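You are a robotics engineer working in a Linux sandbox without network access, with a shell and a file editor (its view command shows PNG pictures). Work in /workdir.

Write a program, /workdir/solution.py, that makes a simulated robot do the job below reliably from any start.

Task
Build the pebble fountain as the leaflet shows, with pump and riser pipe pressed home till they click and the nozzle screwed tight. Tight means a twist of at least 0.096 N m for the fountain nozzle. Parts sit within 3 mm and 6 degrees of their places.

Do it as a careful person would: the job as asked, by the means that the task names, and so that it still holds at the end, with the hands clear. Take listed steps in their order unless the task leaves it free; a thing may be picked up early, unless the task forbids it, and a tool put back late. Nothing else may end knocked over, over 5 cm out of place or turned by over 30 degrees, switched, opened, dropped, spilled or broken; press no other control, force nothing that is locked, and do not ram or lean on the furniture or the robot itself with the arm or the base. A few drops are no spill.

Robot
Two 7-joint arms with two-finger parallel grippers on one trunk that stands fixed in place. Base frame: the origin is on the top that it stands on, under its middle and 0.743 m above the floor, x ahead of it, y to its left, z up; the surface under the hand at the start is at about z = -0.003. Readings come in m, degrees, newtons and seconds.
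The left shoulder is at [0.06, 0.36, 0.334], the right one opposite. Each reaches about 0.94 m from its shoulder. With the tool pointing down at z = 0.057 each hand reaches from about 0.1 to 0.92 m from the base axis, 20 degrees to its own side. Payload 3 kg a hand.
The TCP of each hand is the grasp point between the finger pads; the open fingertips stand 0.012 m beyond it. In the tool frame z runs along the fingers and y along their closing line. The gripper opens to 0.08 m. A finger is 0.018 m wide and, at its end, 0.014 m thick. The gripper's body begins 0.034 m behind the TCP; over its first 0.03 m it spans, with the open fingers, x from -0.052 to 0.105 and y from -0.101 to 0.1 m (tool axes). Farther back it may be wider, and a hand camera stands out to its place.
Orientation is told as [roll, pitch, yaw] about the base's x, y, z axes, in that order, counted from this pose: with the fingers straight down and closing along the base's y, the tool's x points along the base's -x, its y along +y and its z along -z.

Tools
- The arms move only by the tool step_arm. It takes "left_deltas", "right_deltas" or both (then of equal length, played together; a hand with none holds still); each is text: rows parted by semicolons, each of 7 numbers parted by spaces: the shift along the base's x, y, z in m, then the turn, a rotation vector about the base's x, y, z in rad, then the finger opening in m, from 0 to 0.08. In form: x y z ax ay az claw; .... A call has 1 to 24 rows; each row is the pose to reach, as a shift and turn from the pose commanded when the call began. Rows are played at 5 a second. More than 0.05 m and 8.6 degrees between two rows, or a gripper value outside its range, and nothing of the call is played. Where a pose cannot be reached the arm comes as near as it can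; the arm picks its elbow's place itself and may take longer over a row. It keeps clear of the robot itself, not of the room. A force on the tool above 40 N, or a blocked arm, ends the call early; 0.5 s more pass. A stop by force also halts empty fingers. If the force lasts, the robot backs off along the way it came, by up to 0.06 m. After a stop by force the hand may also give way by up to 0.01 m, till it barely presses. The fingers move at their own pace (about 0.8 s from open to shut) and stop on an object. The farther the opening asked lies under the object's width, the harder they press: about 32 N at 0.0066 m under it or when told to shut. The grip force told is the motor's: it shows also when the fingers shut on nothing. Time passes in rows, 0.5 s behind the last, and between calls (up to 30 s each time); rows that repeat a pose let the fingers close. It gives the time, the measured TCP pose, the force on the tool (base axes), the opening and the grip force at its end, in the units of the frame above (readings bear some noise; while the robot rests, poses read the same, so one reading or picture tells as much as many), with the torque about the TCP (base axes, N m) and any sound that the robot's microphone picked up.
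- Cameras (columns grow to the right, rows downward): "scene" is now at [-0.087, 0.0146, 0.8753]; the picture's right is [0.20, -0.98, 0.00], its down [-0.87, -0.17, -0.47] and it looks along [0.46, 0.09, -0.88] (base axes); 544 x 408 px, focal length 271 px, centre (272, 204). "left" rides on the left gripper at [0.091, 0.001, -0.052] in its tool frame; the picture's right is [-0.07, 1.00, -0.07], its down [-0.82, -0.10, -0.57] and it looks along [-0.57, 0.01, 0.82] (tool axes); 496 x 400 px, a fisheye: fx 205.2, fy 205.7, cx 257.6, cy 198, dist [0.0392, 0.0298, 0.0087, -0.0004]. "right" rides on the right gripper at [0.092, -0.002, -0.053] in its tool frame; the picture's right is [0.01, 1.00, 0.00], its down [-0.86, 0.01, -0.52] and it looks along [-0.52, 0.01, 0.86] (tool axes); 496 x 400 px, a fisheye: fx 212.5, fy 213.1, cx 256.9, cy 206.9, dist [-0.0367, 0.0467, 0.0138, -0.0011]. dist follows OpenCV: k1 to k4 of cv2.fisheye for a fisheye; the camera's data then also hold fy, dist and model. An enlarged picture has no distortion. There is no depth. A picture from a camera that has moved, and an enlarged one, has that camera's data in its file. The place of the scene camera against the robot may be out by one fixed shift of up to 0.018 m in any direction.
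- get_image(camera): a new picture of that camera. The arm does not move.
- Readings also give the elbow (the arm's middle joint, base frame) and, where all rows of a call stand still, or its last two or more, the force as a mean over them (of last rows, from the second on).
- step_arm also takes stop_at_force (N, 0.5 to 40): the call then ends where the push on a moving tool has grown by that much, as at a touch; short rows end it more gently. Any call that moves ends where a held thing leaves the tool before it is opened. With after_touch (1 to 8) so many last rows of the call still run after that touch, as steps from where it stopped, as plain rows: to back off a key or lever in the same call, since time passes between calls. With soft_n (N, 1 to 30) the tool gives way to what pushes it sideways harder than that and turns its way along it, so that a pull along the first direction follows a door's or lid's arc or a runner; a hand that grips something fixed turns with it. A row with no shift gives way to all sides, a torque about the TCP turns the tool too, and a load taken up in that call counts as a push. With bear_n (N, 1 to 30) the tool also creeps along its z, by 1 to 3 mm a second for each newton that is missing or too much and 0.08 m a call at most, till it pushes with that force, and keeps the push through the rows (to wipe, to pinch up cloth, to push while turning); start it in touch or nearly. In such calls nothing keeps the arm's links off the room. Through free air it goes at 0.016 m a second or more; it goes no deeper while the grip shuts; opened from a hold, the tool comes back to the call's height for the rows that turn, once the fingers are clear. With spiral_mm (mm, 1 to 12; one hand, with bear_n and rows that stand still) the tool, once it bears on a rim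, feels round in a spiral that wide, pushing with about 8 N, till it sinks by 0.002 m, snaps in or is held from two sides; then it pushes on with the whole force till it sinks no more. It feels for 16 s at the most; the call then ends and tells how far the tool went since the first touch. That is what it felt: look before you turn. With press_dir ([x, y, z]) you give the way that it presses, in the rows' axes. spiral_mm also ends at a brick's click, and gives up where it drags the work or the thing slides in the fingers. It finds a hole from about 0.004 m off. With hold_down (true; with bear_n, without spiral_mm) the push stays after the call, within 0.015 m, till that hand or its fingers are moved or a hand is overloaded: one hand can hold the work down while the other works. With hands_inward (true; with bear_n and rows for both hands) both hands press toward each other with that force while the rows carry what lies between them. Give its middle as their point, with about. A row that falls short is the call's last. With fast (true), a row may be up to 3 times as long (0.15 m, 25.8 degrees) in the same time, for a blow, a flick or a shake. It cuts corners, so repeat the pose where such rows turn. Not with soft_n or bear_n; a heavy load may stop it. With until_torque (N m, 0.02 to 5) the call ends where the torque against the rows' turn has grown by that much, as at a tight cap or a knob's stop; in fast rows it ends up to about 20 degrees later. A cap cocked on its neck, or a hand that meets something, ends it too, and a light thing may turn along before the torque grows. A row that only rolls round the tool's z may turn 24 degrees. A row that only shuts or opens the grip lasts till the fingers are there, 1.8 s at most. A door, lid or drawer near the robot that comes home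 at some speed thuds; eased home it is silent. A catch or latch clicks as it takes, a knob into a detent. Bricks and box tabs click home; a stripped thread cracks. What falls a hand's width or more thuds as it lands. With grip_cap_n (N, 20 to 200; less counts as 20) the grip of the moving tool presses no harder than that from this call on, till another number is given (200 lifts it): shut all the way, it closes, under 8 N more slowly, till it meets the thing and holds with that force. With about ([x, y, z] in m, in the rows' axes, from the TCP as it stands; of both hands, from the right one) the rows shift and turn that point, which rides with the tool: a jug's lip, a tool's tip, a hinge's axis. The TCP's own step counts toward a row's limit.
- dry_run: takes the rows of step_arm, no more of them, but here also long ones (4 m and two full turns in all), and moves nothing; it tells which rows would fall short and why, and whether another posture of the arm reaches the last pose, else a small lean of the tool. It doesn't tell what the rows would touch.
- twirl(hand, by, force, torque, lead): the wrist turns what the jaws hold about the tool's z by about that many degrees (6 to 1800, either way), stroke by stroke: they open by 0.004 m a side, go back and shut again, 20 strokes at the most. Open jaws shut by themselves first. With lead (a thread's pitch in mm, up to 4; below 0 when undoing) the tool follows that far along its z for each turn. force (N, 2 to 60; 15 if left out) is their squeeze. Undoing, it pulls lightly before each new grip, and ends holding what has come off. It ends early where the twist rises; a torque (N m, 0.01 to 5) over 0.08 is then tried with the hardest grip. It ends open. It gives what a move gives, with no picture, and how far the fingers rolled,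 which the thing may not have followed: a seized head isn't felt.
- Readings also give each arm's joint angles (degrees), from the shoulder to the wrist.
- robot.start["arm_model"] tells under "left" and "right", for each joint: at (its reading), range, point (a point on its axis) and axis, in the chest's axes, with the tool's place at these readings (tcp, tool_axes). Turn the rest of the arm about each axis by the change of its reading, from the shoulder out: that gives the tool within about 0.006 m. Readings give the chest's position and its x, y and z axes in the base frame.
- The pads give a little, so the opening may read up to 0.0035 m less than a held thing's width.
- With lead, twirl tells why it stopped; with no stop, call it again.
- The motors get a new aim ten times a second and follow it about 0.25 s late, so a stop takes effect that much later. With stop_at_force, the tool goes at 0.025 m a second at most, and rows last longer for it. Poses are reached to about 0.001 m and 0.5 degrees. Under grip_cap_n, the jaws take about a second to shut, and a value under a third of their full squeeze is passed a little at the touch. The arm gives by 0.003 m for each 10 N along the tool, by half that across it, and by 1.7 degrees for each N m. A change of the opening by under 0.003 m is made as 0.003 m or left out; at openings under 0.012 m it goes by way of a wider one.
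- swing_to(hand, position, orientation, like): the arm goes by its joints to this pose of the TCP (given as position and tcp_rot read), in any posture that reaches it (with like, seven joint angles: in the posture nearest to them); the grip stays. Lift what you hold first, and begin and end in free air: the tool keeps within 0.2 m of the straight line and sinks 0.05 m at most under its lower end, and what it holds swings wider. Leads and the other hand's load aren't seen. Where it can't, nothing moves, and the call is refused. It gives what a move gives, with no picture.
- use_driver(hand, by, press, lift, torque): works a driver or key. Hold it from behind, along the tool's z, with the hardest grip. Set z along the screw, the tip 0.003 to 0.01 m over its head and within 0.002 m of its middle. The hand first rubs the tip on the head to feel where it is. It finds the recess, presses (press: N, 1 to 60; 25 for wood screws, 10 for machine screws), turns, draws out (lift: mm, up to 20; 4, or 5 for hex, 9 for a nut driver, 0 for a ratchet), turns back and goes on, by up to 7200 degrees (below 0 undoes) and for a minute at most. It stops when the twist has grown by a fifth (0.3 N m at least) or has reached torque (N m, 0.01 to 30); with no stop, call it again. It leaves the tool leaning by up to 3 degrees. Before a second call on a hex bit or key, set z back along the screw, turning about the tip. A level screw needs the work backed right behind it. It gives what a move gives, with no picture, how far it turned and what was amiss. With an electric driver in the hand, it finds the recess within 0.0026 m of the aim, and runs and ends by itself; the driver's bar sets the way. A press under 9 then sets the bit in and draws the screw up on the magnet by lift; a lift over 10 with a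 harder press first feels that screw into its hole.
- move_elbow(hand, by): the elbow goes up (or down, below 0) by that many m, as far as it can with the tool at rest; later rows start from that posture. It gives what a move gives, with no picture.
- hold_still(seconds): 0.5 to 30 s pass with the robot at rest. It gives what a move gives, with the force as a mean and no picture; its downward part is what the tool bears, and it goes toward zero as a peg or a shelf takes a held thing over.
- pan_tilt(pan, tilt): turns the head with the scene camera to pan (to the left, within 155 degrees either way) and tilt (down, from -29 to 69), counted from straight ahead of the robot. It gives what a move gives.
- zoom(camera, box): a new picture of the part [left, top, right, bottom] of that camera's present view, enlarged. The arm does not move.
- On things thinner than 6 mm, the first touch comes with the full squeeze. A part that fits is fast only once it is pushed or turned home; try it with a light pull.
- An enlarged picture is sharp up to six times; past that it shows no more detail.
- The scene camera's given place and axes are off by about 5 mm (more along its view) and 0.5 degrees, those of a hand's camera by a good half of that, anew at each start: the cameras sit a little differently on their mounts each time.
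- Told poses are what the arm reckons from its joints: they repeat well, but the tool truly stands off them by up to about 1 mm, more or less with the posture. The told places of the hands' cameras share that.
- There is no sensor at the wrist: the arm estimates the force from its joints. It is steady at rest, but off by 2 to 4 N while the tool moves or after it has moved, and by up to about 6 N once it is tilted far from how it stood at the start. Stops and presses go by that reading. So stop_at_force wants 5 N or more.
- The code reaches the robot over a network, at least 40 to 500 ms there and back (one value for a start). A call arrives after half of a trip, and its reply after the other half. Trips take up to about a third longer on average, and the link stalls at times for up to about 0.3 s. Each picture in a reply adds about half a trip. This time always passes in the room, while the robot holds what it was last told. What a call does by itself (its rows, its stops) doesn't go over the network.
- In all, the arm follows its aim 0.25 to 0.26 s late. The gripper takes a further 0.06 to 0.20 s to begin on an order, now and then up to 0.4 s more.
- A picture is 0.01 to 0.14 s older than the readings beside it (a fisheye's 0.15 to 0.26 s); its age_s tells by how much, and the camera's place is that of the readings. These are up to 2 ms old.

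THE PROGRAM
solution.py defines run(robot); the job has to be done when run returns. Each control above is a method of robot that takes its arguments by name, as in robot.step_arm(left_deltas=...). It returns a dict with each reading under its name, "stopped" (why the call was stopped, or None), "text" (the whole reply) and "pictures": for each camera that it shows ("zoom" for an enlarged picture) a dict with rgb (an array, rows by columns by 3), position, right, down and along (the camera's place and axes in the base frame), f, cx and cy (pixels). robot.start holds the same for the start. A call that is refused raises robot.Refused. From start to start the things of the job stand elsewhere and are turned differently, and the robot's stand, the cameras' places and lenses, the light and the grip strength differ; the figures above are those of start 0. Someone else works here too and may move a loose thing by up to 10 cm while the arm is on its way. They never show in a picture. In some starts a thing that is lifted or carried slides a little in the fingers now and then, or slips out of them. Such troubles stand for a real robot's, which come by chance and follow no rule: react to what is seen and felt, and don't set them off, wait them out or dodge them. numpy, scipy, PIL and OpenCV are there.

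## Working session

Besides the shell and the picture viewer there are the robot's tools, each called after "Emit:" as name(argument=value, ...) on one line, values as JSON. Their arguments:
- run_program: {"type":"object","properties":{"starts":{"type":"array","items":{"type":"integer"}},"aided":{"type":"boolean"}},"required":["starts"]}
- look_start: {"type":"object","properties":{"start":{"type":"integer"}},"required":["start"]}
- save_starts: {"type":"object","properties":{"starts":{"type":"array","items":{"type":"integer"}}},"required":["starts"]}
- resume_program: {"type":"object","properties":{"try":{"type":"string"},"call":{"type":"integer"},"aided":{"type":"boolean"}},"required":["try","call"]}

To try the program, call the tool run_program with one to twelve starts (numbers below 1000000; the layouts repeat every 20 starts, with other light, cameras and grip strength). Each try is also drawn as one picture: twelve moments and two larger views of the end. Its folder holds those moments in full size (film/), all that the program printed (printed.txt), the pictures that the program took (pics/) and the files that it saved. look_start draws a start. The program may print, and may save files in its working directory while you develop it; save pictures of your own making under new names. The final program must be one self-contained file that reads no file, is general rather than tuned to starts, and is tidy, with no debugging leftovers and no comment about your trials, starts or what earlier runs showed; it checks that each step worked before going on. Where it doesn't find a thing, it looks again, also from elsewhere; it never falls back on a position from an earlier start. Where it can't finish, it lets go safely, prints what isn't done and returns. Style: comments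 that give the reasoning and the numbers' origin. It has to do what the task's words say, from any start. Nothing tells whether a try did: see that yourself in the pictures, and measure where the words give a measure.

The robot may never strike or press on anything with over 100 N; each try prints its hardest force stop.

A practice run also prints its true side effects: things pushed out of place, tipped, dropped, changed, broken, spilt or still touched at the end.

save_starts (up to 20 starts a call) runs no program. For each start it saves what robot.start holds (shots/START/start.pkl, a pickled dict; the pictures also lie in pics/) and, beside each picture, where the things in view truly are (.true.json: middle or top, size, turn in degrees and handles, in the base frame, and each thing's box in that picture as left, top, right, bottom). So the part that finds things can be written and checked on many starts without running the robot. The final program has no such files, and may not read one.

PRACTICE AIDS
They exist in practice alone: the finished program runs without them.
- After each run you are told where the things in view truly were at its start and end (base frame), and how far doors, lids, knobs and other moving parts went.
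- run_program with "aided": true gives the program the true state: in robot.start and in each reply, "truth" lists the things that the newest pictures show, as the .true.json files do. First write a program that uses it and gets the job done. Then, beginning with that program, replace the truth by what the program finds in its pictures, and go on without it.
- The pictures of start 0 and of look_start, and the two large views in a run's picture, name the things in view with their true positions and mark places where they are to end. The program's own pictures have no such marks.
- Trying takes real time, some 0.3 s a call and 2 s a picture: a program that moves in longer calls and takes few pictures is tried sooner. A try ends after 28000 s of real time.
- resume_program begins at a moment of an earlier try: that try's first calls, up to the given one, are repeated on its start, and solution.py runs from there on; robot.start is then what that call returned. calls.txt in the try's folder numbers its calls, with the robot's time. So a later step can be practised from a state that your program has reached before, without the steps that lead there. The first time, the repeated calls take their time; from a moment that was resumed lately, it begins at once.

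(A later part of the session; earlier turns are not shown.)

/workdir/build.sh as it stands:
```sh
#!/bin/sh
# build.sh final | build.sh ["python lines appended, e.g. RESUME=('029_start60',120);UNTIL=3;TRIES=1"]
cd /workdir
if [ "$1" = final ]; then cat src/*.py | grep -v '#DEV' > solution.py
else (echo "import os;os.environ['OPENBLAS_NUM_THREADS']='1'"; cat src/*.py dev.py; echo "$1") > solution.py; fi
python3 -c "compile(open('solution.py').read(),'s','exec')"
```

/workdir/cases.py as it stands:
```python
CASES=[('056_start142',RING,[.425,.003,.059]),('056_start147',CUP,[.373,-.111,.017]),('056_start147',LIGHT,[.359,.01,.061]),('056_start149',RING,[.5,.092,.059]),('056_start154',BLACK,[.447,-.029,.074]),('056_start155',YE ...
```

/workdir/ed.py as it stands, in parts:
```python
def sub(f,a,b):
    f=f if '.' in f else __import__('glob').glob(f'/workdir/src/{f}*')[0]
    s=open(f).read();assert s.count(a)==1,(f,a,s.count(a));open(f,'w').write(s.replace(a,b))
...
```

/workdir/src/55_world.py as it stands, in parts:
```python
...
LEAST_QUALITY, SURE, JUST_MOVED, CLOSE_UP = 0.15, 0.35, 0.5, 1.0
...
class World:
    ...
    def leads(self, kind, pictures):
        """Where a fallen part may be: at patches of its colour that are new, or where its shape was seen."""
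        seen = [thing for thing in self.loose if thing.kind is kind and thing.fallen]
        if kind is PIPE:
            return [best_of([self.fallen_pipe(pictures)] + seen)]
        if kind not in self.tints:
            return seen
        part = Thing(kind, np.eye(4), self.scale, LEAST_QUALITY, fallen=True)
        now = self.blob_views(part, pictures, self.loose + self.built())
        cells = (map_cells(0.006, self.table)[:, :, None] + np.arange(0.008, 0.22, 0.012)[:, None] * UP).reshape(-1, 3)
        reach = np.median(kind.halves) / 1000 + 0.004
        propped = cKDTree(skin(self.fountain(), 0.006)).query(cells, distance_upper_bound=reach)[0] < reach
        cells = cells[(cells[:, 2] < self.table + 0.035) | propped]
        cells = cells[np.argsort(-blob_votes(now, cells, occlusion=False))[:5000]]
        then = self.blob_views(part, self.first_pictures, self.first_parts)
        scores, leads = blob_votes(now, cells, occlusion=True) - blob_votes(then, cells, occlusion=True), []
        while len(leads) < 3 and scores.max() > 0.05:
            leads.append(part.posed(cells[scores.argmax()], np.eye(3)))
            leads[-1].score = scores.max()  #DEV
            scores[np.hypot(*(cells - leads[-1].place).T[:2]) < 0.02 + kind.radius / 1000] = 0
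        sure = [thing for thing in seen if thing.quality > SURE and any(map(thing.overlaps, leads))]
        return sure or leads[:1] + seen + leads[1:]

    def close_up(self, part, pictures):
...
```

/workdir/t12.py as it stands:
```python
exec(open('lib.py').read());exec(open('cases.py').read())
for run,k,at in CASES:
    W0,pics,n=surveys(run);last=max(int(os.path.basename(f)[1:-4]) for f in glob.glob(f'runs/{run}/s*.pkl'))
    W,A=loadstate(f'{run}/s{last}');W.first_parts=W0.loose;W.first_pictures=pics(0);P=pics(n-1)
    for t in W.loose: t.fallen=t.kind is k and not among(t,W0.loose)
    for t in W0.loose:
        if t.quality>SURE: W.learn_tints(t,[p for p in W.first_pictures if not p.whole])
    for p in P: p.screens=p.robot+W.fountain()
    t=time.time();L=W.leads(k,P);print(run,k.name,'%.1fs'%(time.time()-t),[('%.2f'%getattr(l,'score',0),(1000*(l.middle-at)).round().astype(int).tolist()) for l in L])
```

```bash
cd /workdir && cat src/70_arm.py; cat lib.py ed.py chk.py lg.sh
```

```text
# ---------------------------------------------------------------- moving and looking

TOUCH = 6       # N: the least push that the arms tell from their own noise
EMPTY = 0.004   # m: fingers that are shut further than this hold nothing
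LEAST_SQUEEZE, FULL_SQUEEZE = 20, 200  # N: the range of grip_cap_n
BEARING = 0.002  # m: aiming so far into a thing presses on it with about 5 N
CREEP = 0.0015  # m a row; a stop comes 0.25 s late, which at this pace adds only some 6 N


class Arm:
    """One arm. Its moves count from the measured pose, so each makes up for what the last one fell short."""

    def __init__(self, rig, hand):
        self.rig, self.hand = rig, hand
        self.kinematics = Kinematics(rig.readings, hand)
        self.stand = stand_balls(self.kinematics.shoulder)
        self.neighbour = None           # spheres round the other arm, which is parked
        self.opening = WIDEST
        self.lens = Picture(rig.readings["pictures"][hand], self.tool @ SIGHT)
        self.held = None                # the part in the fingers, in the tool's frame
        self.failures = []              # poses at which something went wrong
        self.trail = []                 # the postures from which its latest swings began

    def reading(self, name):
        return self.rig.readings[f"{self.hand}_{name}"]

    @property
    def tool(self):
        turned = Rotation.from_euler("xyz", self.reading("tcp_rot"), degrees=True).as_matrix()
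        return pose(self.reading("position"), turned @ FINGERS_DOWN)

    @property
    def q(self):
        return np.array(self.reading("joint angles"))

    @property
    def width(self):
        return self.reading("gripper_width")

    @property
    def load(self):
        return load_balls(self.held, np.eye(4)) if self.held else NO_LOAD

    def part(self, tool):
        return self.held.at(tool @ self.held.T)

    def boxes(self):
        _, upper, fore = arm_balls(self.kinematics, self.q)
        return cubes(np.r_[upper[0], fore[0], self.stand]) + self.hand_boxes(self.tool)

    def hand_boxes(self, tool):
        return [tool @ B for B in PALM + fingers(self.width)]

    def view_from(self, tool):
        """What the hand's camera would have in view from a pose."""
        view = copy(self.lens)
        view.carrier, view.screens = tool @ SIGHT, self.hand_boxes(tool)
        view.remount(self.rig.world.mounts[self.hand])
        return view

    def picture(self, around=None, screens=()):
        """A new picture, enlarged to the points `around` if there are any."""
        box = None if around is None else self.view_from(self.tool).frame(around)
        return self.rig.picture(self.hand, box, self.tool @ SIGHT, screens)

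    def do(self, control, **arguments):
        stopped = self.rig.do(control, **arguments)
        if self.held and (self.width < EMPTY or "left the tool" in str(stopped)):
            kind, self.held = self.held.kind, None
            self.rig.world.lost[kind] = self.tool[:3, 3]
            raise Trouble(f"the {kind.name} slipped out of the fingers")
        return stopped

    def play(self, poses, **how):
        """Go through some poses, one a row; tells whether the hand got to the last."""
        start = self.tool
        rows = [[*(T - start)[:3, 3], *rotvec(T[:3, :3] @ start[:3, :3].T), self.opening] for T in poses]
        text = "; ".join(" ".join(f"{value:.5f}" for value in row) for row in rows)
        stopped = self.do("step_arm", **{self.hand + "_deltas": text}, **how)
        return not stopped and np.linalg.norm((poses[-1] - self.tool)[:3, 3]) < 0.005

    def follow(self, poses, **how):
        return all(self.play(poses[k:k + 24], **how) for k in range(0, len(poses), 24))

    def glide(self, T, step=0.025, rest=0, **how):
        """Go straight to a pose at `step` m a row, then stay for `rest` rows."""
        start = self.tool
        shift, twist = (T - start)[:3, 3], rotvec(T[:3, :3] @ start[:3, :3].T)
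        count = 1 + int(max(np.linalg.norm(shift) / step, np.linalg.norm(twist) / 0.1))
        poses = [pose(start[:3, 3] + share * shift, from_rotvec(share * twist) @ start[:3, :3])
                 for share in np.arange(1, count + 1) / count] + [T] * rest
        return self.follow(poses, **how)

    def move(self, T, **how):
        """A glide through free air. It ends at rest, since pictures are a quarter of a second old."""
        if not self.glide(T, rest=3, **how) and (self.rig.readings["stopped"] or not self.glide(T, rest=3, **how)):
            self.failures.append(T)
            raise Trouble(f"the {self.hand} hand fell short: {self.rig.readings['stopped'] or 'out of reach'}")

    def rise(self, by):
        self.move(shifted(self.tool, by * UP), step=0.01)

    def above(self, T):
        return (self.tool - T)[2, 3]

    def jaws(self, opening, squeeze=FULL_SQUEEZE):
        self.opening = opening
        self.play([self.tool] * (6 if squeeze == FULL_SQUEEZE else 12), grip_cap_n=squeeze)

    def push(self, force):
        """Press straight down with that force, then ease off.

        The arm gives by 0.4 mm a newton. Aiming no deeper keeps the palm off a part that slides in the fingers."""
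        self.glide(shifted(self.tool, -(0.002 + 0.0004 * force) * UP), 0.0007, stop_at_force=force)
        for _ in range(8):
            if self.reading("contact_force")[2] > TOUCH:
                self.play([shifted(self.tool, 0.002 * UP)])

    def swing(self, a, b):
        """Go from one posture to another, in legs short enough that the tool's path stays nearly straight."""
        path = self.kinematics.forward(np.linspace(a, b, 15))[0]
        places, T = path[:, :3, 3], path[-1]
        bulge = np.linalg.norm(places - np.linspace(places[0], places[-1], 15), axis=1).max()
        if bulge < 0.12 and places[[0, -1], 2].min() - places[:, 2].min() < 0.03 and self.swing_to(T, b):
            return
        if abs(b - a).max() < 20:  # the robot refuses to swing close to its own body, but it will glide there
            self.move(T)
        else:
            self.swing(a, (a + b) / 2)
            self.swing((a + b) / 2, b)

    def swing_to(self, T, like):
        """Tells whether the robot agreed."""
        angles = Rotation.from_matrix(T[:3, :3] @ FINGERS_DOWN).as_euler("xyz", degrees=True)
        try:
            stopped = self.do("swing_to", hand=self.hand, position=T[:3, 3].tolist(), orientation=angles.tolist(),
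                              like=like.tolist())
        except Refusal:
            return False
        if stopped or abs(self.q - like).max() > 25:
            raise Trouble(f"the {self.hand} arm did not swing as planned: {stopped}")
        return True

    def withdraw(self, planner, least=0.0):
        """Rise straight up until the hand is free to swing."""
        rise = planner.rise_needed(self.tool, least, self.load)
        if rise > 0.007:
            self.glide(shifted(self.tool, rise * UP))

    def travel(self, planner, goals):
        """Swing to one of some postures. If that fails, start higher up and go another way."""
        held = self.held
        for attempt in range(5):
            self.withdraw(planner, 0.08 * (attempt > 0 and self.tool[2, 3] < 0.4))
            try:
                for q in planner.route(self, goals, self.load, self.rig.random, direct=attempt < 2):
                    self.trail = self.trail[-11:] + [self.q]
                    self.swing(self.q, q)
                return
            except Trouble:
                if attempt == 4 or held is not self.held:
                    raise

    def park(self, planner):
        if abs(self.q - PARKED).max() > 10:
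            self.travel(planner, [PARKED])

    def visit(self, planner, station):
        """Come to rest above a station, with the other arm out of the way."""
        for other in self.rig.arms:
            if other is not self:
                other.park(planner)
        held = self.held
        try:
            self.travel(planner, station.postures)
        except Trouble:
            if held is self.held:
                self.failures.append(station.tool)
            raise
        self.move(shifted(station.tool, station.rise * UP))


class Rig:
    """The robot, with its latest readings."""

    def __init__(self, robot, world):
        self.robot, self.world, self.readings = robot, world, robot.start
        self.random = np.random.default_rng(0)
        self.clicks = 0
        self.arms = [Arm(self, hand) for hand in HANDS]
        for arm, other in (self.arms, self.arms[::-1]):
            T, upper, fore = arm_balls(other.kinematics, PARKED)
            arm.neighbour = np.r_[other.stand, upper[0], fore[0], hand_balls(T, NO_LOAD)[0]]

    def do(self, control, **arguments):
        """Call a control; returns why it stopped early, if it did."""
        try:
            self.readings = getattr(self.robot, control)(**arguments)
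        except self.robot.Refused as refusal:
            raise Refusal(f"{control} was refused: {refusal}") from None
        self.clicks += any(word in str(self.readings.get("heard")) for word in ("snap", "click"))
        return self.readings["stopped"]

    def picture(self, camera, box=None, carrier=None, screens=()):
        if box is None:
            data = self.robot.get_image(camera=camera)["pictures"][camera]
        else:
            data = self.robot.zoom(camera=camera, box=box)["pictures"]["zoom"]
        body = cubes(POST_BALLS[:-1]) + [B for arm in self.arms for B in arm.boxes()]
        picture = Picture(data, carrier, self.world.mounts[camera], body, box is None)
        picture.screens += [B for thing in screens for B in thing.boxes()]
        return picture
import glob,pickle,time,sys
for f in sorted(glob.glob('src/*.py')): exec(compile(open(f).read(),f,'exec'))
from mont import mont
LOG=open('/dev/null','w')
np.set_printoptions(suppress=True,precision=2,linewidth=200)
SURV=sorted(glob.glob('runs/02[78]_start*/survey.pkl'))
STARTS=[int(f[14:16]) for f in SURV]
def surv(s): return pickle.load(open([f for f in SURV if f'start{s}/' in f][0],'rb'))
def survpics(S):
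    K={h:Kinematics(S['start'],h) for h in HANDS};out=[]
    for cam,key,d,L in S['pics']:
        sc=cubes(POST_BALLS[:-1])
        for h in HANDS:
            T,u,f=arm_balls(K[h],L[h+'_joint angles'])
            sc+=cubes(np.r_[u[0],f[0],stand_balls(K[h].shoulder)])+[T[0]@B for B in PALM+fingers(.08)]
        p=Picture(d,None,np.eye(4),sc,key!='zoom');p.camera=cam;out.append(p)
    return out
def drawon(pic,things,gamma=.7,label=True):
    im=(255*(pic.rgb[:,:,::-1]/255.)**gamma).astype(np.uint8)
    for t in things:
        P,_=model_edges(t.kind.shape if hasattr(t,'kind') else t.shape,t.T,t.scale,pic)
        U=pic.project(P)[pic.shows(P)]
        for u in U: cv2.circle(im,tuple((u*16).round().astype(int)),14,(255,0,255),-1,cv2.LINE_AA,4)
        if len(U) and label and hasattr(t,'kind'): cv2.putText(im,'%s %.2f'%(t.kind.name[:3],t.quality),tuple(U.max(0).astype(int)),0,.4,(0,255,255),1)
    return im
NAMES={'fountain basin':BASIN,'filter cartridge':FILTER,'candle cup':CUP,'white pebble':WHITE,'grey pebble':GREY,'fountain deck':DECK,'black pebble':BLACK,'red pebble':RED,'tea light':LIGHT,'spacer ring':RING,'fountain pump':PUMP,'yellow pebble':YELLOW}
def markall(P,W):
    I=[i for i,p in enumerate(P) if p.whole]
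    for a,b in zip(I,I[1:]+[len(P)]): W.mark_ground('x',P[a:b],True)
    return P
def trueworld(s):
    S=surv(s);P=survpics(S);tr=S['truth'][0]
    markall(P,World())
    W=World();W.basin=Thing(BASIN,upright([*tr['centre'][:2],tr['foot_top_z'][0]],tr['yaw']),tr['size'][0]/.251)
    W.basin.T=upright(W.basin.place,-90+wrap(yaw_of(W.basin.T)+90,180));W.line_up_scene(P[:9])
    for p in P: p.remount(W.mounts[p.camera]);p.screens+=W.basin.boxes()
    return S,P,W
exec(open('learn.py').read())

KINDS={k.name:k for k in {s[0] for s in STEPS}}
class FakeArm:
    def __init__(s,start,h):
        s.hand=h;s.kinematics=Kinematics(start,h);s.stand=stand_balls(s.kinematics.shoulder);s.failures=[];s.trail=[];s.q=PARKED
        o=Kinematics(start,HANDS[h=='left']);T,u,f=arm_balls(o,PARKED)
        s.neighbour=np.r_[stand_balls(o.shoulder),u[0],f[0],hand_balls(T,NO_LOAD)[0]]
def loadworld(s):
    D=pickle.load(open(f'tmp/w{s}.pkl','rb'));W=World();W.basin=Thing(BASIN,D['basin'],D['scale']);W.board=Thing(BOARD,D['board'],W.scale);W.clutter=D['clutter'];W.bare=D.get('bare')
    W.loose=[Thing(KINDS[n],T,W.scale,q) for n,T,q in D['loose']]
    W.leaflets=[Thing(LEAFLET,*l) for l in D.get('leaflets',[])]
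    return W,[FakeArm(D['start'],h) for h in HANDS]
def mapimg(pl):
    h=np.clip((pl.heights-pl.world.table)/.35,0,1)**.5
    return cv2.applyColorMap(np.uint8(255*h),cv2.COLORMAP_TURBO)[::-1,::-1][50:620,100:1000]

def loadfit(f):
    D=pickle.load(open(f,'rb'));P=[]
    for d in D['pics']:
        p=Picture.__new__(Picture);p.__dict__.update(d);p.rgb=cv2.imdecode(p.rgb,1);p.remount(p.mount);P.append(p)
        if d.get('tone') is not None: p.tints,p.bare=against(tones(p),d['tone'],MAT_SPREAD)
    return D,P

KINDS.update({k.name:k for k in (BASIN,BOARD,LEAFLET)})
def unplain(d): return d and Thing(KINDS[d[0].rstrip('01')],*d[1:])
def loadstate(pat):
    "pat like 040*71/t716"
    D=pickle.load(open(glob.glob(f'runs/{pat}.pkl')[0],'rb'));W=World();W.__dict__.update(D['world'])
    for k,v in D['one'].items(): setattr(W,k,unplain(v))
    for k,v in D['many'].items(): setattr(W,k,[unplain(x) for x in v])
    A=[FakeArm(D['start'],h) for h in HANDS]
    for a,d in zip(A,D['arms']): a.tool,a.opening,a.q,a.held=*d[:3],unplain(d[3])
    return W,A
import json,os
def loadpics(run,lo,hi,W):
    "survey pictures of a run, from its pics folder"
    D=pickle.load(open(glob.glob(f'runs/{run}/s*.pkl')[0],'rb'));st=D['start'];A=[FakeArm(st,h) for h in HANDS];out=[];br={}
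    for h in HANDS:
        tool=pose(st[h+'_position'],Rotation.from_euler('xyz',st[h+'_tcp_rot'],degrees=True).as_matrix()@FINGERS_DOWN);br[h]=Picture(st['pictures'][h],tool@SIGHT).bracket
    for f in sorted(glob.glob(f'runs/{run}/pics/*.png'),key=lambda f:int(os.path.basename(f).split('_')[0])):
        n,key=os.path.basename(f)[:-4].split('_')
        if key!='zoom': cam=key
        if not lo<=int(n)<=hi: continue
        d=json.load(open(f[:-3]+'json'));d['rgb']=cv2.imread(f)[:,:,::-1];car=None if cam=='scene' else Picture(d).T@inverse(br[cam])
        sc=cubes(POST_BALLS[:-1])
        for a in A:
            T,u,fo=arm_balls(a.kinematics,PARKED);sc+=cubes(a.stand)
            sc+=[car@inverse(SIGHT)@B for B in PALM+fingers(.08)] if a.hand==cam else cubes(np.r_[u[0],fo[0]])+[T[0]@B for B in PALM+fingers(.08)]
        p=Picture(d,car,W.mounts[cam],sc,key!='zoom');p.n=n
        out.append(p)
    return markall(out,W)
def restock(run,dump,k=-1):
    "replay survey number k of a run, in the state of a dump"
    W,A=loadstate(run+'/'+dump);D=pickle.load(open(glob.glob(f'runs/{run}/{dump}.pkl')[0],'rb'));W.fallen={KINDS[n] for n in D['fallen']}
    fs=sorted((int(os.path.basename(f).split('_')[0]),f) for f in glob.glob(f'runs/{run}/pics/*.png'))
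    ns=[n for n,f in fs if 'scene' in f][2:]
    def pics(n):
        P=loadpics(run,n,n+30,W);i=9
        while i+1<len(P) and P[i].whole and not P[i+1].whole and P[i].eye[2]>.42 and P[i].dist is not None: i+=2
        return P[:i]
    W.first_parts=loadstate(run+"/s%d"%min(int(os.path.basename(f)[1:-4]) for f in glob.glob(f"runs/{run}/s*.pkl")))[0].loose;W.first_pictures=pics(ns[0]);P=pics(ns[k]);W.mistaken=[];t=time.time();W.take_stock(P);print('stock %.0fs'%(time.time()-t),len(P),'pics')
    return W,A,P
def moves(W,A,seat,parts):
    "plan all moves of a step; returns text, part"
    J=Job.__new__(Job);J.world,J.arms,J.calibrated=W,A,True;out=''
    for _ in range(6):
        m=J.plan(seat,parts) or W.fallen.add(seat.kind) or J.plan(seat,parts)
        if not m:
            for o in sorted(W.loose,key=lambda t:np.linalg.norm(t.place-parts[0].place))[1:4]:
                if J.plan(W.seated(next(s for s in STEPS if s[0] is o.kind.whole)),[o]): break
            else: return out+'XX',parts[0]
            W.loose.remove(o);out+='(-%s)>'%o.kind.name;p=parts[0];continue
        out+=('' if m.goal is seat else 'D' if m.dragged else 'L' if m.goal.kind.tipped else 'S')+m.take.arm.hand[0]+'%.0f'%(180-tilt_of(m.take.tool))+':%.0f'%m.cost;p=m.part;parts=[p]
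        if m.goal is seat: return out,p
        p.kind,p.T=m.goal.kind,m.goal.T;out+='>'
    return out+'XXloop',p
def surveys(run):
    W,A=loadstate(run+"/s%d"%min(int(os.path.basename(f)[1:-4]) for f in glob.glob(f"runs/{run}/s*.pkl")))
    ns=[n for n,f in sorted((int(os.path.basename(f).split('_')[0]),f) for f in glob.glob(f'runs/{run}/pics/*.png')) if 'scene' in f][2:]
    def pics(k):
        P=loadpics(run,ns[k],ns[k]+30,W);i=9
        while i+1<len(P) and P[i].whole and not P[i+1].whole and P[i].eye[2]>.42 and P[i].dist is not None: i+=2
        return P[:i]
    return W,pics,len(ns)
def crop(p,t,size=200,things=None):
    u=p.project(t.place);r=int(pixels_per_mm(p,t.place)*230)
    return cv2.resize(cv2.getRectSubPix(drawon(p,things or [t],label=False),(r,r),tuple(u)),(size,size))
def sub(f,a,b):
    f=f if '.' in f else __import__('glob').glob(f'/workdir/src/{f}*')[0]
    s=open(f).read();assert s.count(a)==1,(f,a,s.count(a));open(f,'w').write(s.replace(a,b))
def between(f,a,b,new):
    f=f if '.' in f else __import__('glob').glob(f'/workdir/src/{f}*')[0]
    s=open(f).read();assert s.count(a)==1,(f,a,s.count(a));i=s.index(a);j=s.index(b,i+1) if b else len(s);open(f,'w').write(s[:i]+new+s[j:])
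import sys,glob,re
for d in sorted(glob.glob('runs/%s*'%sys.argv[1])):
    L=open(d+'/log.txt').read().split('\n');s=None;out=[]
    for l in L:
        if l.startswith('== step'): s=l.split()[2]
        if l.startswith('!!'): out.append('%s:%s'%(s,l[3:60]))
    print(d[5:],' | '.join(out))
#!/bin/sh
# lg.sh RUN_START(e.g. 033*61) [from-step [to-step]] : compact log
f=$(ls -d /workdir/runs/$1)/log.txt
awk -v a=${2:-0} -v b=${3:-99} '/^== step/{s=$3} s>=a && s<=b' $f | grep -E "^  fit|==|  in |STOP|REFUSED|heard|rolled|push|^!!" | grep -v "_hold " | sed -e 's/stopped in row//; s/(.* hand): the force on the tool changed.*//; s/ seen [0-9.]*//; s/ clo [0-9.]*//; s/^  fit [0-9]*_\([0-9a-z_]*\) [a-z ]* sup/\1/; s/  */ /g' | awk '{k=$1; sub(/^[0-9]*_/,"",k); if(!(k=="measure_seat" && k==p)) print; p=k}' | cut -c1-${W:-140}
```

```bash
cd /workdir && cat > tmp/e.py <<'EOF'
exec(open('ed.py').read())
sub('55',"""        sure = [thing for thing in seen if thing.quality > SURE and any(map(thing.overlaps, leads))]
        return sure or leads[:1] + seen + leads[1:]
""","""        return leads[:1] + [thing for thing in seen if not any(map(thing.overlaps, leads[:1]))] + leads[1:]
""")
EOF
./py tmp/e.py; timeout 550 ./py t12.py
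```

```text
056_start142 ring 1.1s [('0.26', [-257, 79, -58]), ('0.14', [7, -17, -58]), ('0.12', [-107, 115, -10])]
056_start147 cup 0.9s [('0.20', [-1, 1, -1]), ('0.12', [-43, 7, 59]), ('0.10', [-61, 169, 59])]
056_start147 tea light 0.9s [('0.11', [-221, -804, -33]), ('0.00', [0, 0, 1]), ('0.10', [103, 144, -57]), ('0.09', [-107, -708, -45])]
056_start149 ring 1.0s [('0.23', [-2, 2, 0]), ('0.00', [44, 6, -62]), ('0.15', [46, 8, -60]), ('0.15', [334, -262, -48])]
056_start154 black pebble 0.0s [('0.00', [-33, 145, -15])]
056_start155 yellow pebble 1.0s [('0.51', [-4, 0, 10]), ('0.00', [71, 95, -6]), ('0.17', [38, -36, -62]), ('0.07', [506, -510, -50])]
055_start171 yellow pebble 1.0s [('0.26', [-2, -10, -1]), ('0.00', [412, 185, 45]), ('0.17', [-8, 1094, -1]), ('0.16', [286, 1004, -1])]
```

```bash
cd /workdir && ./build.sh "UNTIL=0;ROUNDS=2"
```

```text
(no output)
```

Emit:
run_program(starts=[160,161,162,163], aided=true)

```text
start 160: the program ran to its end; ended at 2105 s after 1423 calls; force stops 0; side effects: tf stone2 was dropped, not set down; tf stone4 was dropped, not set down; tf stone3 was dropped, not set down; tf stone0 was dropped, not set down; picture: runs/057_start160/film.png
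truly, at the start (base frame, m): fountain basin middle [0.407, 0.142, 0.028], turned -100.0 degrees; filter cartridge middle [0.433, 0.315, 0.014], turned -65.0 degrees; filter cartridge middle [0.247, 0.255, 0.014], turned 7.0 degrees; fountain deck middle [0.295, 0.474, 0.007], turned -22.0 degrees; candle cup middle [0.118, -0.174, 0.004], turned -132.0 degrees; tea light middle [0.478, -0.278, 0.005], turned -15.0 degrees; candle cup middle [0.297, -0.242, 0.004], turned 72.0 degrees; tea light middle [0.246, 0.032, 0.005], turned 12.0 degrees; grey pebble middle [0.361, -0.14, 0.006], turned 149.0 degrees; spacer ring middle [0.495, 0.598, 0.003], turned -51.0 degrees; red pebble middle [0.183, -0.261, 0.006], turned -8.0 degrees; spacer ring middle [0.652, 0.47, 0.003], turned 73.0 degrees; white pebble middle [0.506, -0.077, 0.006], turned 171.0 degrees; spacer ring middle [0.679, 0.259, 0.003], turned 88.0 degrees; black pebble middle [0.519, 0.063, 0.006], turned -14.0 degrees; spacer ring middle [0.287, 0.141, 0.003], turned -160.0 degrees
truly, at the end (base frame, m): fountain basin middle [0.407, 0.142, 0.028], turned -100.0 degrees; filter cartridge middle [0.433, 0.315, 0.014], turned -65.0 degrees; filter cartridge middle [0.247, 0.255, 0.014], turned 7.0 degrees; fountain deck middle [0.295, 0.474, 0.007], turned -22.0 degrees; candle cup middle [0.589, 0.159, 0.004], turned -176.0 degrees; tea light middle [0.478, -0.278, 0.005], turned -15.0 degrees; candle cup middle [0.297, -0.242, 0.004], turned 72.0 degrees; tea light middle [0.246, 0.03, 0.005], turned 12.0 degrees; grey pebble middle [0.26, -0.13, 0.006], turned -148.0 degrees; red pebble middle [0.183, -0.261, 0.006], turned -8.0 degrees; white pebble middle [0.433, 0.133, 0.021], turned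 123.0 degrees; black pebble middle [0.399, -0.048, 0.006], turned -89.0 degrees; yellow pebble middle [0.37, -0.35, 0.005], turned -120.0 degrees; fountain pump middle [0.184, -0.042, 0.017], turned -129.0 degrees; riser pipe middle [0.596, 0.546, 0.093], turned -68.0 degrees; fountain leaflet middle [0.657, -0.162, 0.13], turned -98.0 degrees
ring:tilt0/1 yellow:tilt0/0 black :tilt0/2 white :False/2 cup:tilt0/1 grey p:tilt180/0
steps 0 calls 1423 real 1801 cpu 600 MB 705

start 161: the program ran to its end; ended at 2671 s after 1405 calls; force stops 0; side effects: tf spout was dropped, not set down; tf pump was dropped, not set down; tf stone3 was dropped, not set down; tf stone4 was dropped, not set down; picture: runs/057_start161/film.png
truly, at the start (base frame, m): fountain basin middle [0.375, 0.143, 0.03], turned -98.0 degrees; filter cartridge middle [0.501, 0.022, 0.015], turned 147.0 degrees; filter cartridge middle [0.202, 0.015, 0.015], turned -48.0 degrees; fountain deck middle [0.208, 0.479, 0.008], turned -91.0 degrees; candle cup middle [0.361, -0.188, 0.005], turned -77.0 degrees; tea light middle [0.22, -0.067, 0.006], turned 49.0 degrees; candle cup middle [0.423, -0.064, 0.005], turned -138.0 degrees; tea light middle [0.511, -0.138, 0.006], turned -137.0 degrees; grey pebble middle [0.354, -0.277, 0.007], turned -178.0 degrees; spacer ring middle [0.198, 0.199, 0.004], turned -166.0 degrees; red pebble middle [0.124, -0.058, 0.007], turned -17.0 degrees; spacer ring middle [0.555, 0.246, 0.004], turned -122.0 degrees; white pebble middle [0.459, -0.196, 0.007], turned -156.0 degrees; spacer ring middle [0.4, 0.619, 0.004], turned -30.0 degrees; black pebble middle [0.062, -0.222, 0.007], turned 93.0 degrees; spacer ring middle [0.402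, 0.487, 0.014], turned 64.0 degrees
truly, at the end (base frame, m): fountain basin middle [0.375, 0.143, 0.03], turned -98.0 degrees; filter cartridge middle [0.669, 0.321, 0.015], turned 60.0 degrees; filter cartridge middle [0.202, 0.015, 0.015], turned -48.0 degrees; fountain deck middle [0.208, 0.479, 0.008], turned -91.0 degrees; candle cup middle [0.361, -0.188, 0.005], turned -77.0 degrees; tea light middle [0.22, -0.067, 0.006], turned 49.0 degrees; candle cup middle [0.423, -0.064, 0.005], turned -138.0 degrees; tea light middle [0.511, -0.138, 0.006], turned -137.0 degrees; grey pebble middle [0.354, -0.277, 0.007], turned -178.0 degrees; red pebble middle [0.124, -0.058, 0.007], turned -17.0 degrees; spacer ring middle [0.471, 0.168, 0.004], turned 91.0 degrees; white pebble middle [0.459, -0.196, 0.007], turned -156.0 degrees; black pebble middle [0.496, 0.298, 0.013], turned 90.0 degrees; spacer ring middle [0.403, 0.487, 0.014], turned 64.0 degrees; yellow pebble middle [0.318, -0.071, 0.006], turned 0.0 degrees; fountain pump middle [0.51, -0.001, 0.018], turned -60.0 degrees
yellow:tiltNone/0 pump:tiltNone/0 filter:tilt180/0 ring:False/2 black :False/2 nozzle:False/2
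steps 0 calls 1405 real 2045 cpu 666 MB 711

start 162: the program ran to its end; ended at 3751 s after 2028 calls; force stops 0; side effects: tf stone0 was dropped, not set down; tf stone3 was dropped, not set down; tf stone4 was dropped, not set down; tf pump was dropped, not set down; picture: runs/057_start162/film.png
truly, at the start (base frame, m): fountain basin middle [0.367, -0.01, 0.024], turned -91.0 degrees; filter cartridge middle [0.111, 0.184, 0.01], turned 76.0 degrees; filter cartridge middle [0.185, -0.439, 0.01], turned 149.0 degrees; fountain deck middle [0.235, 0.338, 0.003], turned -102.0 degrees; candle cup middle [0.525, -0.012, -0.001], turned -158.0 degrees; tea light middle [0.488, -0.104, 0.001], turned -155.0 degrees; candle cup middle [0.176, -0.298, -0.001], turned -75.0 degrees; tea light middle [0.552, -0.313, 0.001], turned -140.0 degrees; grey pebble middle [0.413, -0.482, 0.002], turned 54.0 degrees; spacer ring middle [0.462, 0.237, 0.009], turned 5.0 degrees; red pebble middle [0.301, -0.227, 0.002], turned 93.0 degrees; spacer ring middle [0.547, 0.209, -0.001], turned 115.0 degrees; white pebble middle [0.437, -0.295, 0.001], turned -123.0 degrees; spacer ring middle [0.481, 0.105, -0.001], turned 130.0 degrees; black pebble middle [0.187, -0.025, 0.001], turned -109.0 degrees; spacer ring middle [0.569, 0.086, -0.001], turned 100.0 degrees
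truly, at the end (base frame, m): fountain basin middle [0.367, -0.01, 0.024], turned -91.0 degrees; filter cartridge middle [0.638, 0.338, 0.003], turned 4.0 degrees; filter cartridge middle [0.185, -0.439, 0.01], turned 149.0 degrees; fountain deck middle [0.235, 0.338, 0.003], turned -102.0 degrees; candle cup middle [0.552, 0.027, -0.001], turned -166.0 degrees; tea light middle [0.681, 0.241, 0.001], turned -139.0 degrees; candle cup middle [0.136, -0.304, -0.001], turned -53.0 degrees; tea light middle [0.552, -0.313, 0.001], turned -140.0 degrees; grey pebble middle [0.329, -0.23, 0.002], turned 120.0 degrees; spacer ring middle [0.67, 0.14, -0.001], turned -85.0 degrees; red pebble middle [0.19, -0.091, 0.002], turned -120.0 degrees; spacer ring middle [0.548, 0.2, -0.001], turned 115.0 degrees; white pebble middle [0.437, -0.295, 0.001], turned -123.0 degrees; spacer ring middle [0.481, 0.105, -0.001], turned 130.0 degrees; black pebble middle [0.49, -0.441, 0.001], turned 61.0 degrees; spacer ring middle [0.569, 0.086, -0.001], turned 100.0 degrees
yellow:False/2 filter:False/2 pump:False/2 tea li:tilt0/0 grey p:tilt0/0 black :tilt0/1
steps 0 calls 2028 real 2855 cpu 874 MB 815

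start 163: the program ran to its end; ended at 3850 s after 2046 calls; force stops 0; side effects: none; picture: runs/057_start163/film.png
truly, at the start (base frame, m): fountain basin middle [0.393, -0.2, 0.028], turned -86.0 degrees; filter cartridge middle [0.157, 0.071, 0.013], turned -146.0 degrees; filter cartridge middle [0.213, 0.057, 0.013], turned 145.0 degrees; fountain deck middle [0.174, 0.204, 0.007], turned 13.0 degrees; candle cup middle [0.365, -0.537, 0.003], turned 70.0 degrees; tea light middle [0.518, -0.231, 0.005], turned -16.0 degrees; candle cup middle [0.296, -0.428, 0.003], turned -164.0 degrees; tea light middle [0.401, -0.364, 0.005], turned 141.0 degrees; grey pebble middle [0.515, -0.359, 0.006], turned -175.0 degrees; spacer ring middle [0.495, -0.072, 0.003], turned -129.0 degrees; red pebble middle [0.443, -0.511, 0.006], turned 117.0 degrees; spacer ring middle [0.581, 0.185, 0.003], turned -125.0 degrees; white pebble middle [0.259, -0.529, 0.005], turned -125.0 degrees; spacer ring middle [0.356, 0.037, 0.003], turned -64.0 degrees; black pebble middle [0.516, -0.666, 0.005], turned -163.0 degrees; spacer ring middle [0.549, -0.014, 0.003], turned 2.0 degrees
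truly, at the end (base frame, m): fountain basin middle [0.393, -0.23, 0.028], turned -97.0 degrees; filter cartridge middle [0.157, 0.071, 0.013], turned -146.0 degrees; filter cartridge middle [0.343, -0.015, 0.007], turned -162.0 degrees; fountain deck middle [0.174, 0.204, 0.007], turned 13.0 degrees; candle cup middle [0.365, -0.537, 0.003], turned 70.0 degrees; candle cup middle [0.296, -0.428, 0.003], turned -164.0 degrees; tea light middle [0.436, -0.015, 0.005], turned -60.0 degrees; spacer ring middle [0.495, -0.072, 0.003], turned -129.0 degrees; spacer ring middle [0.581, 0.185, 0.003], turned -125.0 degrees; white pebble middle [0.393, -0.144, 0.015], turned -176.0 degrees; black pebble middle [0.25, 0.059, 0.005], turned 61.0 degrees; yellow pebble middle [0.351, 0.09, 0.005], turned -150.0 degrees; fountain pump middle [0.527, -0.133, 0.016], turned 90.0 degrees; fountain nozzle middle [0.239, -0.028, 0.009], turned -153.0 degrees; fountain parts board middle [0.47, 0.163, 0.007], turned -69.0 degrees; top board middle [0.24, 0.436, 0.01], turned -79.0 degrees
ring:False/2 white :False/2 filter:False/2 yellow:tiltNone/0 tea li:tilt0/2 black :tilt0/0
steps 0 calls 2046 real 2775 cpu 861 MB 708
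```

```bash
cd /workdir; for s in 160 161; do echo "--- $s"; grep -E "^!!|RESULT|in sized|in lead|in plan" runs/057_start$s/log.txt | sed -e 's/array//; s/  */ /g' | cut -c1-130; done
```

```text
--- 160
 in lead 0.45 0.15 [300. 22. 4.83]
 in sized ring q 0.69 col 0.67 tilt 91 [302. 22. 8.] (([301., 21., 8.]), 90)
 in lead 0.58 0.15 [492. -32. 4.83]
 in sized yellow pebble q 0.62 col 0.76 tilt 0 [487. -35. 4.] None
 in lead 0.42 0.15 [522. 64. 4.83]
 in sized black pebble q 0.72 col 0.63 tilt 2 [517. 70. 5.] (([515., 70., 6.]), 0)
 in plan 35.7 drag left lean 0 [0.3 0.03 0.01] [0.29 0.05 0.01] 0s
!! the ring is no longer where it was
 in lead 0.43 0.15 [300. 22. 4.83]
 in sized ring q 0.58 col 0.67 tilt 90 [302. 22. 8.] (([301., 21., 8.]), 90)
 in lead 0.56 0.15 [492. -32. 4.83]
 in sized yellow pebble q 0.61 col 0.76 tilt 0 [487. -35. 4.] None
 in lead 0.41 0.15 [522. 58. 4.83]
 in sized black pebble q 0.63 col 0.62 tilt 0 [517. 70. 4.] (([515., 70., 6.]), 0)
 in plan 35.4 drag right lean 0 [0.3 0.03 0.01] [0.28 0.01 0.01] 0s
 in sized ring q 0.74 col 0.67 tilt 90 [277. 0. 7.] (([277., 1., 8.]), 90)
 in plan 16.5 right left lean 38 [0.28 0.01 0.01] None 1s
 in sized ring q 0.70 col 0.50 tilt 0 [648. 379. 4.] (([648., 378., 3.]), 0)
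 in plan 3.0 fit left lean 45 [ 0.65 0.38 -0. ] [0.41 0.14 0.09] 1s
 in RESULT ring:tilt0/1
 in plan 14.9 stage left lean 10 [ 0.49 -0.04 -0. ] [ 0.37 -0.35 -0. ] 1s
 in sized yellow pebble q 0.67 col 0.69 tilt 0 [ 373. -351. 4.] (([ 372., -350., 5.]), 0)
 in plan 5.6 fit right lean 45 [ 0.37 -0.35 -0. ] [0.41 0.14 0.18] 0s
 in RESULT yellow:tilt0/0
 in plan none black pebble
!! no black pebble can be reached
 in lead 0.44 0.15 [522. 58. 4.83]
 in sized black pebble q 0.75 col 0.69 tilt 0 [518. 70. 5.] (([515., 70., 6.]), 0)
 in plan none black pebble
 in plan none black pebble
!! no black pebble can be reached
 in lead 0.44 0.15 [522. 58. 4.83]
 in sized black pebble q 0.73 col 0.63 tilt 0 [517. 70. 5.] (([515., 70., 6.]), 0)
 in plan none black pebble
 in plan 17.2 drag left lean 0 [ 0.52 0.07 -0. ] [ 0.59 0.14 -0. ] 0s
 in sized black pebble q 0.75 col 0.69 tilt 0 [588. 140. 5.] (([586., 141., 6.]), 0)
 in plan 6.9 fit left lean 0 [ 0.59 0.14 -0. ] [0.41 0.14 0.15] 0s
 in RESULT black :tilt0/2
 in lead 0.21 0.15 [30. 58. 28.83]
 in sized white pebble q 0.21 col 0.14 tilt 98 [48. 58. -6.] (([433., 133., 21.]), 167)
 in lead 0.20 0.15 [180. 124. 16.83]
 in sized white pebble q 0.22 col 0.22 tilt 171 [158. 122. 31.] (([433., 133., 21.]), 167)
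 in lead 0.16 0.15 [120. 376. 28.83]
 in lead 0.22 0.15 [36. 64. 4.83]
 in sized cup q 0.62 col 0.33 tilt 176 [38. 59. 5.] (([131., 84., 4.]), 180)
 in lead 0.49 0.15 [156. 124. 16.83]
 in sized grey pebble q 0.59 col 0.71 tilt 0 [153. 123. 5.] (([286., 105., 235.]), 65)
 in plan none white pebble
!! no white pebble is to be seen
 in lead 0.19 0.15 [ 84. 448. 28.83]
 in lead 0.18 0.15 [36. 58. 28.83]
 in sized white pebble q 0.15 col 0.12 tilt 88 [ 5. 49. 49.] (([433., 133., 21.]), 167)
 in lead 0.18 0.15 [180. 124. 16.83]
 in sized white pebble q 0.23 col 0.22 tilt 173 [159. 122. 26.] (([433., 133., 21.]), 167)
 in lead 0.25 0.15 [36. 64. 4.83]
 in sized cup q 0.57 col 0.33 tilt 173 [38. 59. 5.] (([131., 84., 4.]), 180)
 in lead 0.53 0.15 [162. 124. 4.83]
 in sized grey pebble q 0.61 col 0.71 tilt 0 [153. 123. 5.] (([286., 105., 235.]), 65)
 in plan none white pebble
!! no white pebble is to be seen
 in lead 0.19 0.15 [126. 124. 4.83]
 in sized white pebble q 0.27 col 0.31 tilt 152 [153. 121. 31.] (([433., 133., 21.]), 167)
 in lead 0.19 0.15 [24. 52. 28.83]
 in sized white pebble q 0.21 col 0.15 tilt 99 [45. 56. 20.] (([433., 133., 21.]), 167)
 in lead 0.14 0.15 [192. 124. 16.83]
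 in sized white pebble q 0.41 col 0.25 tilt 177 [167. 126. 10.] (([433., 133., 21.]), 167)
 in lead 0.24 0.15 [42. 64. 4.83]
 in sized cup q 0.64 col 0.32 tilt 156 [38. 58. 7.] (([131., 84., 4.]), 180)
 in lead 0.51 0.15 [174. 124. 4.83]
 in sized grey pebble q 0.62 col 0.71 tilt 178 [154. 123. 5.] (([286., 105., 235.]), 65)
 in plan none white pebble
!! no white pebble is to be seen
 in RESULT white :False/2
 in lead 0.20 0.15 [36. 64. 4.83]
 in sized cup q 0.60 col 0.32 tilt 171 [38. 59. 6.] (([131., 84., 4.]), 180)
 in lead 0.48 0.15 [174. 124. 16.83]
 in sized grey pebble q 0.61 col 0.71 tilt 0 [153. 123. 5.] (([286., 105., 235.]), 65)
 in plan 47.2 drag right lean 45 [0.04 0.06 0.01] [0.06 0.08 0.01] 3s
 in sized cup q 0.70 col 0.40 tilt 175 [58. 80. 5.] (([58., 80., 4.]), 180)
 in plan 26.9 right right lean 20 [0.06 0.08 0.01] None 2s
 in sized cup q 0.53 col 0.51 tilt 136 [ 428. -158. 6.] (([ 430., -158., 4.]), 0)
 in plan 17.7 right right lean 45 [ 0.42 -0.16 0.01] None 3s
 in sized cup q 0.30 col 0.41 tilt 109 [ 375. -153. 14.] (([ 370., -153., 4.]), 0)
!! the cup did not stay where it was put
 in lead 0.27 0.15 [ 372. -152. 4.83]
 in sized cup q 0.79 col 0.47 tilt 0 [ 369. -153. 3.] (([ 370., -153., 4.]), 0)
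 in lead 0.47 0.15 [132. 124. 4.83]
 in sized grey pebble q 0.58 col 0.67 tilt 0 [153. 123. 5.] (([152., 124., 6.]), 180)
 in plan 4.4 fit left lean 45 [ 0.37 -0.15 -0. ] [0.42 0.23 0.05] 1s
 in RESULT cup:tilt0/1
 in plan 5.6 fit right lean 45 [ 0.15 0.12 -0. ] [0.41 0.14 0.07] 0s
 in plan 5.1 fit right lean 45 [ 0.15 0.12 -0. ] [0.41 0.14 0.07] 0s
 in RESULT grey p:tilt180/0
--- 161
 in plan 17.3 drag left lean 0 [ 0.49 0.09 -0. ] [ 0.59 0.2 -0. ] 0s
 in plan 16.1 drag left lean 0 [ 0.49 0.09 -0. ] [ 0.59 0.2 -0. ] 0s
 in lead 0.48 0.15 [414. 208. 18.54]
 in sized yellow pebble q 0.83 col 0.70 tilt 16 [413. 206. 19.] None
 in lead 0.32 0.15 [114. 136. 18.54]
 in sized pump q 0.94 col 0.78 tilt 0 [117. 138. 13.] None
 in lead 0.29 0.15 [402. 58. 30.54]
 in sized filter q 0.72 col 0.49 tilt 90 [401. 60. 25.] (([401., 60., 26.]), 90)
 in plan 16.7 right right lean 0 [0.41 0.2 0.01] None 0s
 in sized yellow pebble q 0.64 col 0.53 tilt 0 [507. -3. 5.] None
 in plan 11.4 fit right lean 0 [ 0.51 -0. -0. ] [0.37 0.14 0.19] 0s
 in RESULT yellow:tiltNone/0
 in plan 4.3 fit right lean 0 [ 0.12 0.14 -0. ] [0.37 0.14 0.01] 0s
 in RESULT pump:tiltNone/0
 in plan 34.2 drag right lean 0 [0.4 0.04 0.02] [0.37 0.04 0.02] 1s
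 in sized filter q 0.82 col 0.72 tilt 90 [371. 60. 26.] (([371., 60., 26.]), 90)
 in plan 15.9 right right lean 10 [0.37 0.08 0.03] None 2s
 in sized filter q 0.84 col 0.72 tilt 0 [ 250. -168. 14.] (([ 250., -168., 15.]), 180)
 in plan 5.4 fit left lean 0 [ 0.25 -0.17 -0. ] [0.38 0.18 0.01] 0s
 in RESULT filter:tilt180/0
 in plan 20.4 stage left lean 30 [ 0.06 -0.22 -0. ] [ 0.59 0.41 -0. ] 3s
 in plan 20.2 stage left lean 30 [ 0.06 -0.22 -0. ] [ 0.59 0.41 -0. ] 3s
 in lead 0.26 0.15 [492. 160. 18.54]
 in sized ring q 0.33 col 0.57 tilt 86 [487. 159. 13.] (([471., 168., 4.]), 0)
 in lead 0.17 0.15 [ 756. -146. 6.54]
 in lead 0.12 0.15 [648. -50. 18.54]
 in sized ring q 0.23 col 0.24 tilt 88 [618. -62. 70.] (([471., 168., 4.]), 0)
 in lead 0.48 0.15 [498. 304. 6.54]
 in sized black pebble q 0.85 col 0.74 tilt 151 [496. 299. 12.] (([496., 298., 13.]), 151)
 in lead 0.35 0.15 [492. 160. 18.54]
 in sized nozzle q 0.54 col 0.68 tilt 89 [492. 154. 10.] None
 in plan none ring
!! no ring is to be seen
 in lead 0.25 0.15 [492. 160. 18.54]
 in sized ring q 0.35 col 0.55 tilt 90 [486. 159. 16.] (([471., 168., 4.]), 0)
 in lead 0.00 0.17 [528.94 560.38 4.47]
 in sized ring q 0.15 col 0.17 tilt 97 [492. 527. 5.] (([400., 619., 4.]), 0)
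 in lead 0.13 0.15 [630. -80. 30.54]
 in sized ring q 0.22 col 0.25 tilt 78 [621. -64. 80.] (([471., 168., 4.]), 0)
 in lead 0.11 0.15 [456. 172. 30.54]
 in sized ring q 0.38 col 0.50 tilt 92 [485. 159. 20.] (([471., 168., 4.]), 0)
 in lead 0.45 0.15 [498. 304. 6.54]
 in sized black pebble q 0.88 col 0.70 tilt 150 [496. 299. 12.] (([496., 298., 13.]), 151)
 in lead 0.35 0.15 [492. 160. 18.54]
 in sized nozzle q 0.62 col 0.74 tilt 91 [492. 154. 10.] None
 in plan 2.9 fit left lean 45 [ 0.53 0.56 -0. ] [0.37 0.14 0.09] 0s
!! the ring is not where it seemed to be
 in lead 0.26 0.15 [492. 160. 18.54]
 in sized ring q 0.29 col 0.57 tilt 84 [487. 159. 13.] (([471., 168., 4.]), 0)
 in lead 0.00 0.17 [517.48 581.69 4.47]
 in sized ring q 0.06 col 0.06 tilt 82 [486. 551. 55.] (([400., 619., 4.]), 0)
 in lead 0.11 0.15 [ 642. -104. 6.54]
 in sized ring q 0.12 col 0.13 tilt 87 [660. -89. 63.] (([471., 168., 4.]), 0)
 in lead 0.11 0.15 [408. 268. 18.54]
 in sized ring q 0.04 col 0.04 tilt 87 [407. 299. 4.] (([471., 168., 4.]), 0)
 in lead 0.48 0.15 [498. 304. 6.54]
 in sized black pebble q 0.88 col 0.70 tilt 151 [496. 299. 12.] (([496., 298., 13.]), 151)
 in lead 0.36 0.15 [492. 160. 18.54]
 in sized nozzle q 0.57 col 0.73 tilt 88 [492. 154. 9.] None
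 in plan 2.9 fit left lean 45 [ 0.52 0.58 -0. ] [0.37 0.14 0.09] 0s
!! the ring is not where it seemed to be
 in RESULT ring:False/2
 in lead 0.48 0.15 [498. 298. 6.54]
 in sized black pebble q 0.87 col 0.67 tilt 151 [496. 299. 12.] (([496., 298., 13.]), 151)
 in lead 0.35 0.15 [492. 160. 18.54]
 in sized nozzle q 0.61 col 0.75 tilt 90 [492. 154. 9.] None
 in plan none black pebble
!! no black pebble can be reached
 in lead 0.48 0.15 [498. 304. 6.54]
 in sized black pebble q 0.86 col 0.74 tilt 151 [496. 299. 12.] (([496., 298., 13.]), 151)
 in lead 0.38 0.15 [492. 160. 18.54]
 in sized nozzle q 0.61 col 0.75 tilt 90 [492. 154. 10.] None
 in plan none black pebble
 in plan 21.9 right right lean 10 [0.49 0.15 0.01] None 1s
 in plan 21.9 right right lean 10 [0.49 0.15 0.01] None 1s
!! the fingers met something beside the nozzle
 in lead 0.45 0.15 [498. 304. 6.54]
 in sized black pebble q 0.76 col 0.74 tilt 152 [496. 299. 12.] (([496., 298., 13.]), 151)
 in lead 0.36 0.15 [492. 154. 18.54]
 in sized nozzle q 0.58 col 0.67 tilt 107 [491. 150. 11.] None
 in plan none black pebble
!! no black pebble can be reached
 in RESULT black :False/2
 in lead 0.39 0.15 [492. 154. 18.54]
 in sized nozzle q 0.65 col 0.75 tilt 107 [491. 150. 11.] None
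 in plan 35.0 drag left lean 0 [0.49 0.14 0.01] [0.59 0.14 0.01] 1s
 in sized nozzle q 0.05 col 0.06 tilt 92 [610. 120. 69.] None
!! the nozzle did not stay where it was put
 in lead 0.37 0.15 [510. 154. 18.54]
 in sized nozzle q 0.52 col 0.77 tilt 89 [513. 149. 10.] None
 in plan 22.5 right left lean 30 [0.51 0.14 0.01] None 1s
!! the fingers met something beside the nozzle
 in lead 0.40 0.15 [510. 154. 18.54]
 in sized nozzle q 0.50 col 0.70 tilt 109 [512. 149. 10.] None
 in lead 0.11 0.15 [ 474. -488. 30.54]
 in sized nozzle q 0.12 col 0.11 tilt 98 [ 496. -487. 50.] None
 in lead 0.09 0.15 [636. -92. 18.54]
 in sized nozzle q 0.08 col 0.13 tilt 171 [623. -62. 80.] None
 in plan 5.0 fit left lean 20 [ 0.51 0.15 -0. ] [0.37 0.14 0.21] 1s
!! the nozzle is not where it seemed to be
 in RESULT nozzle:False/2
```

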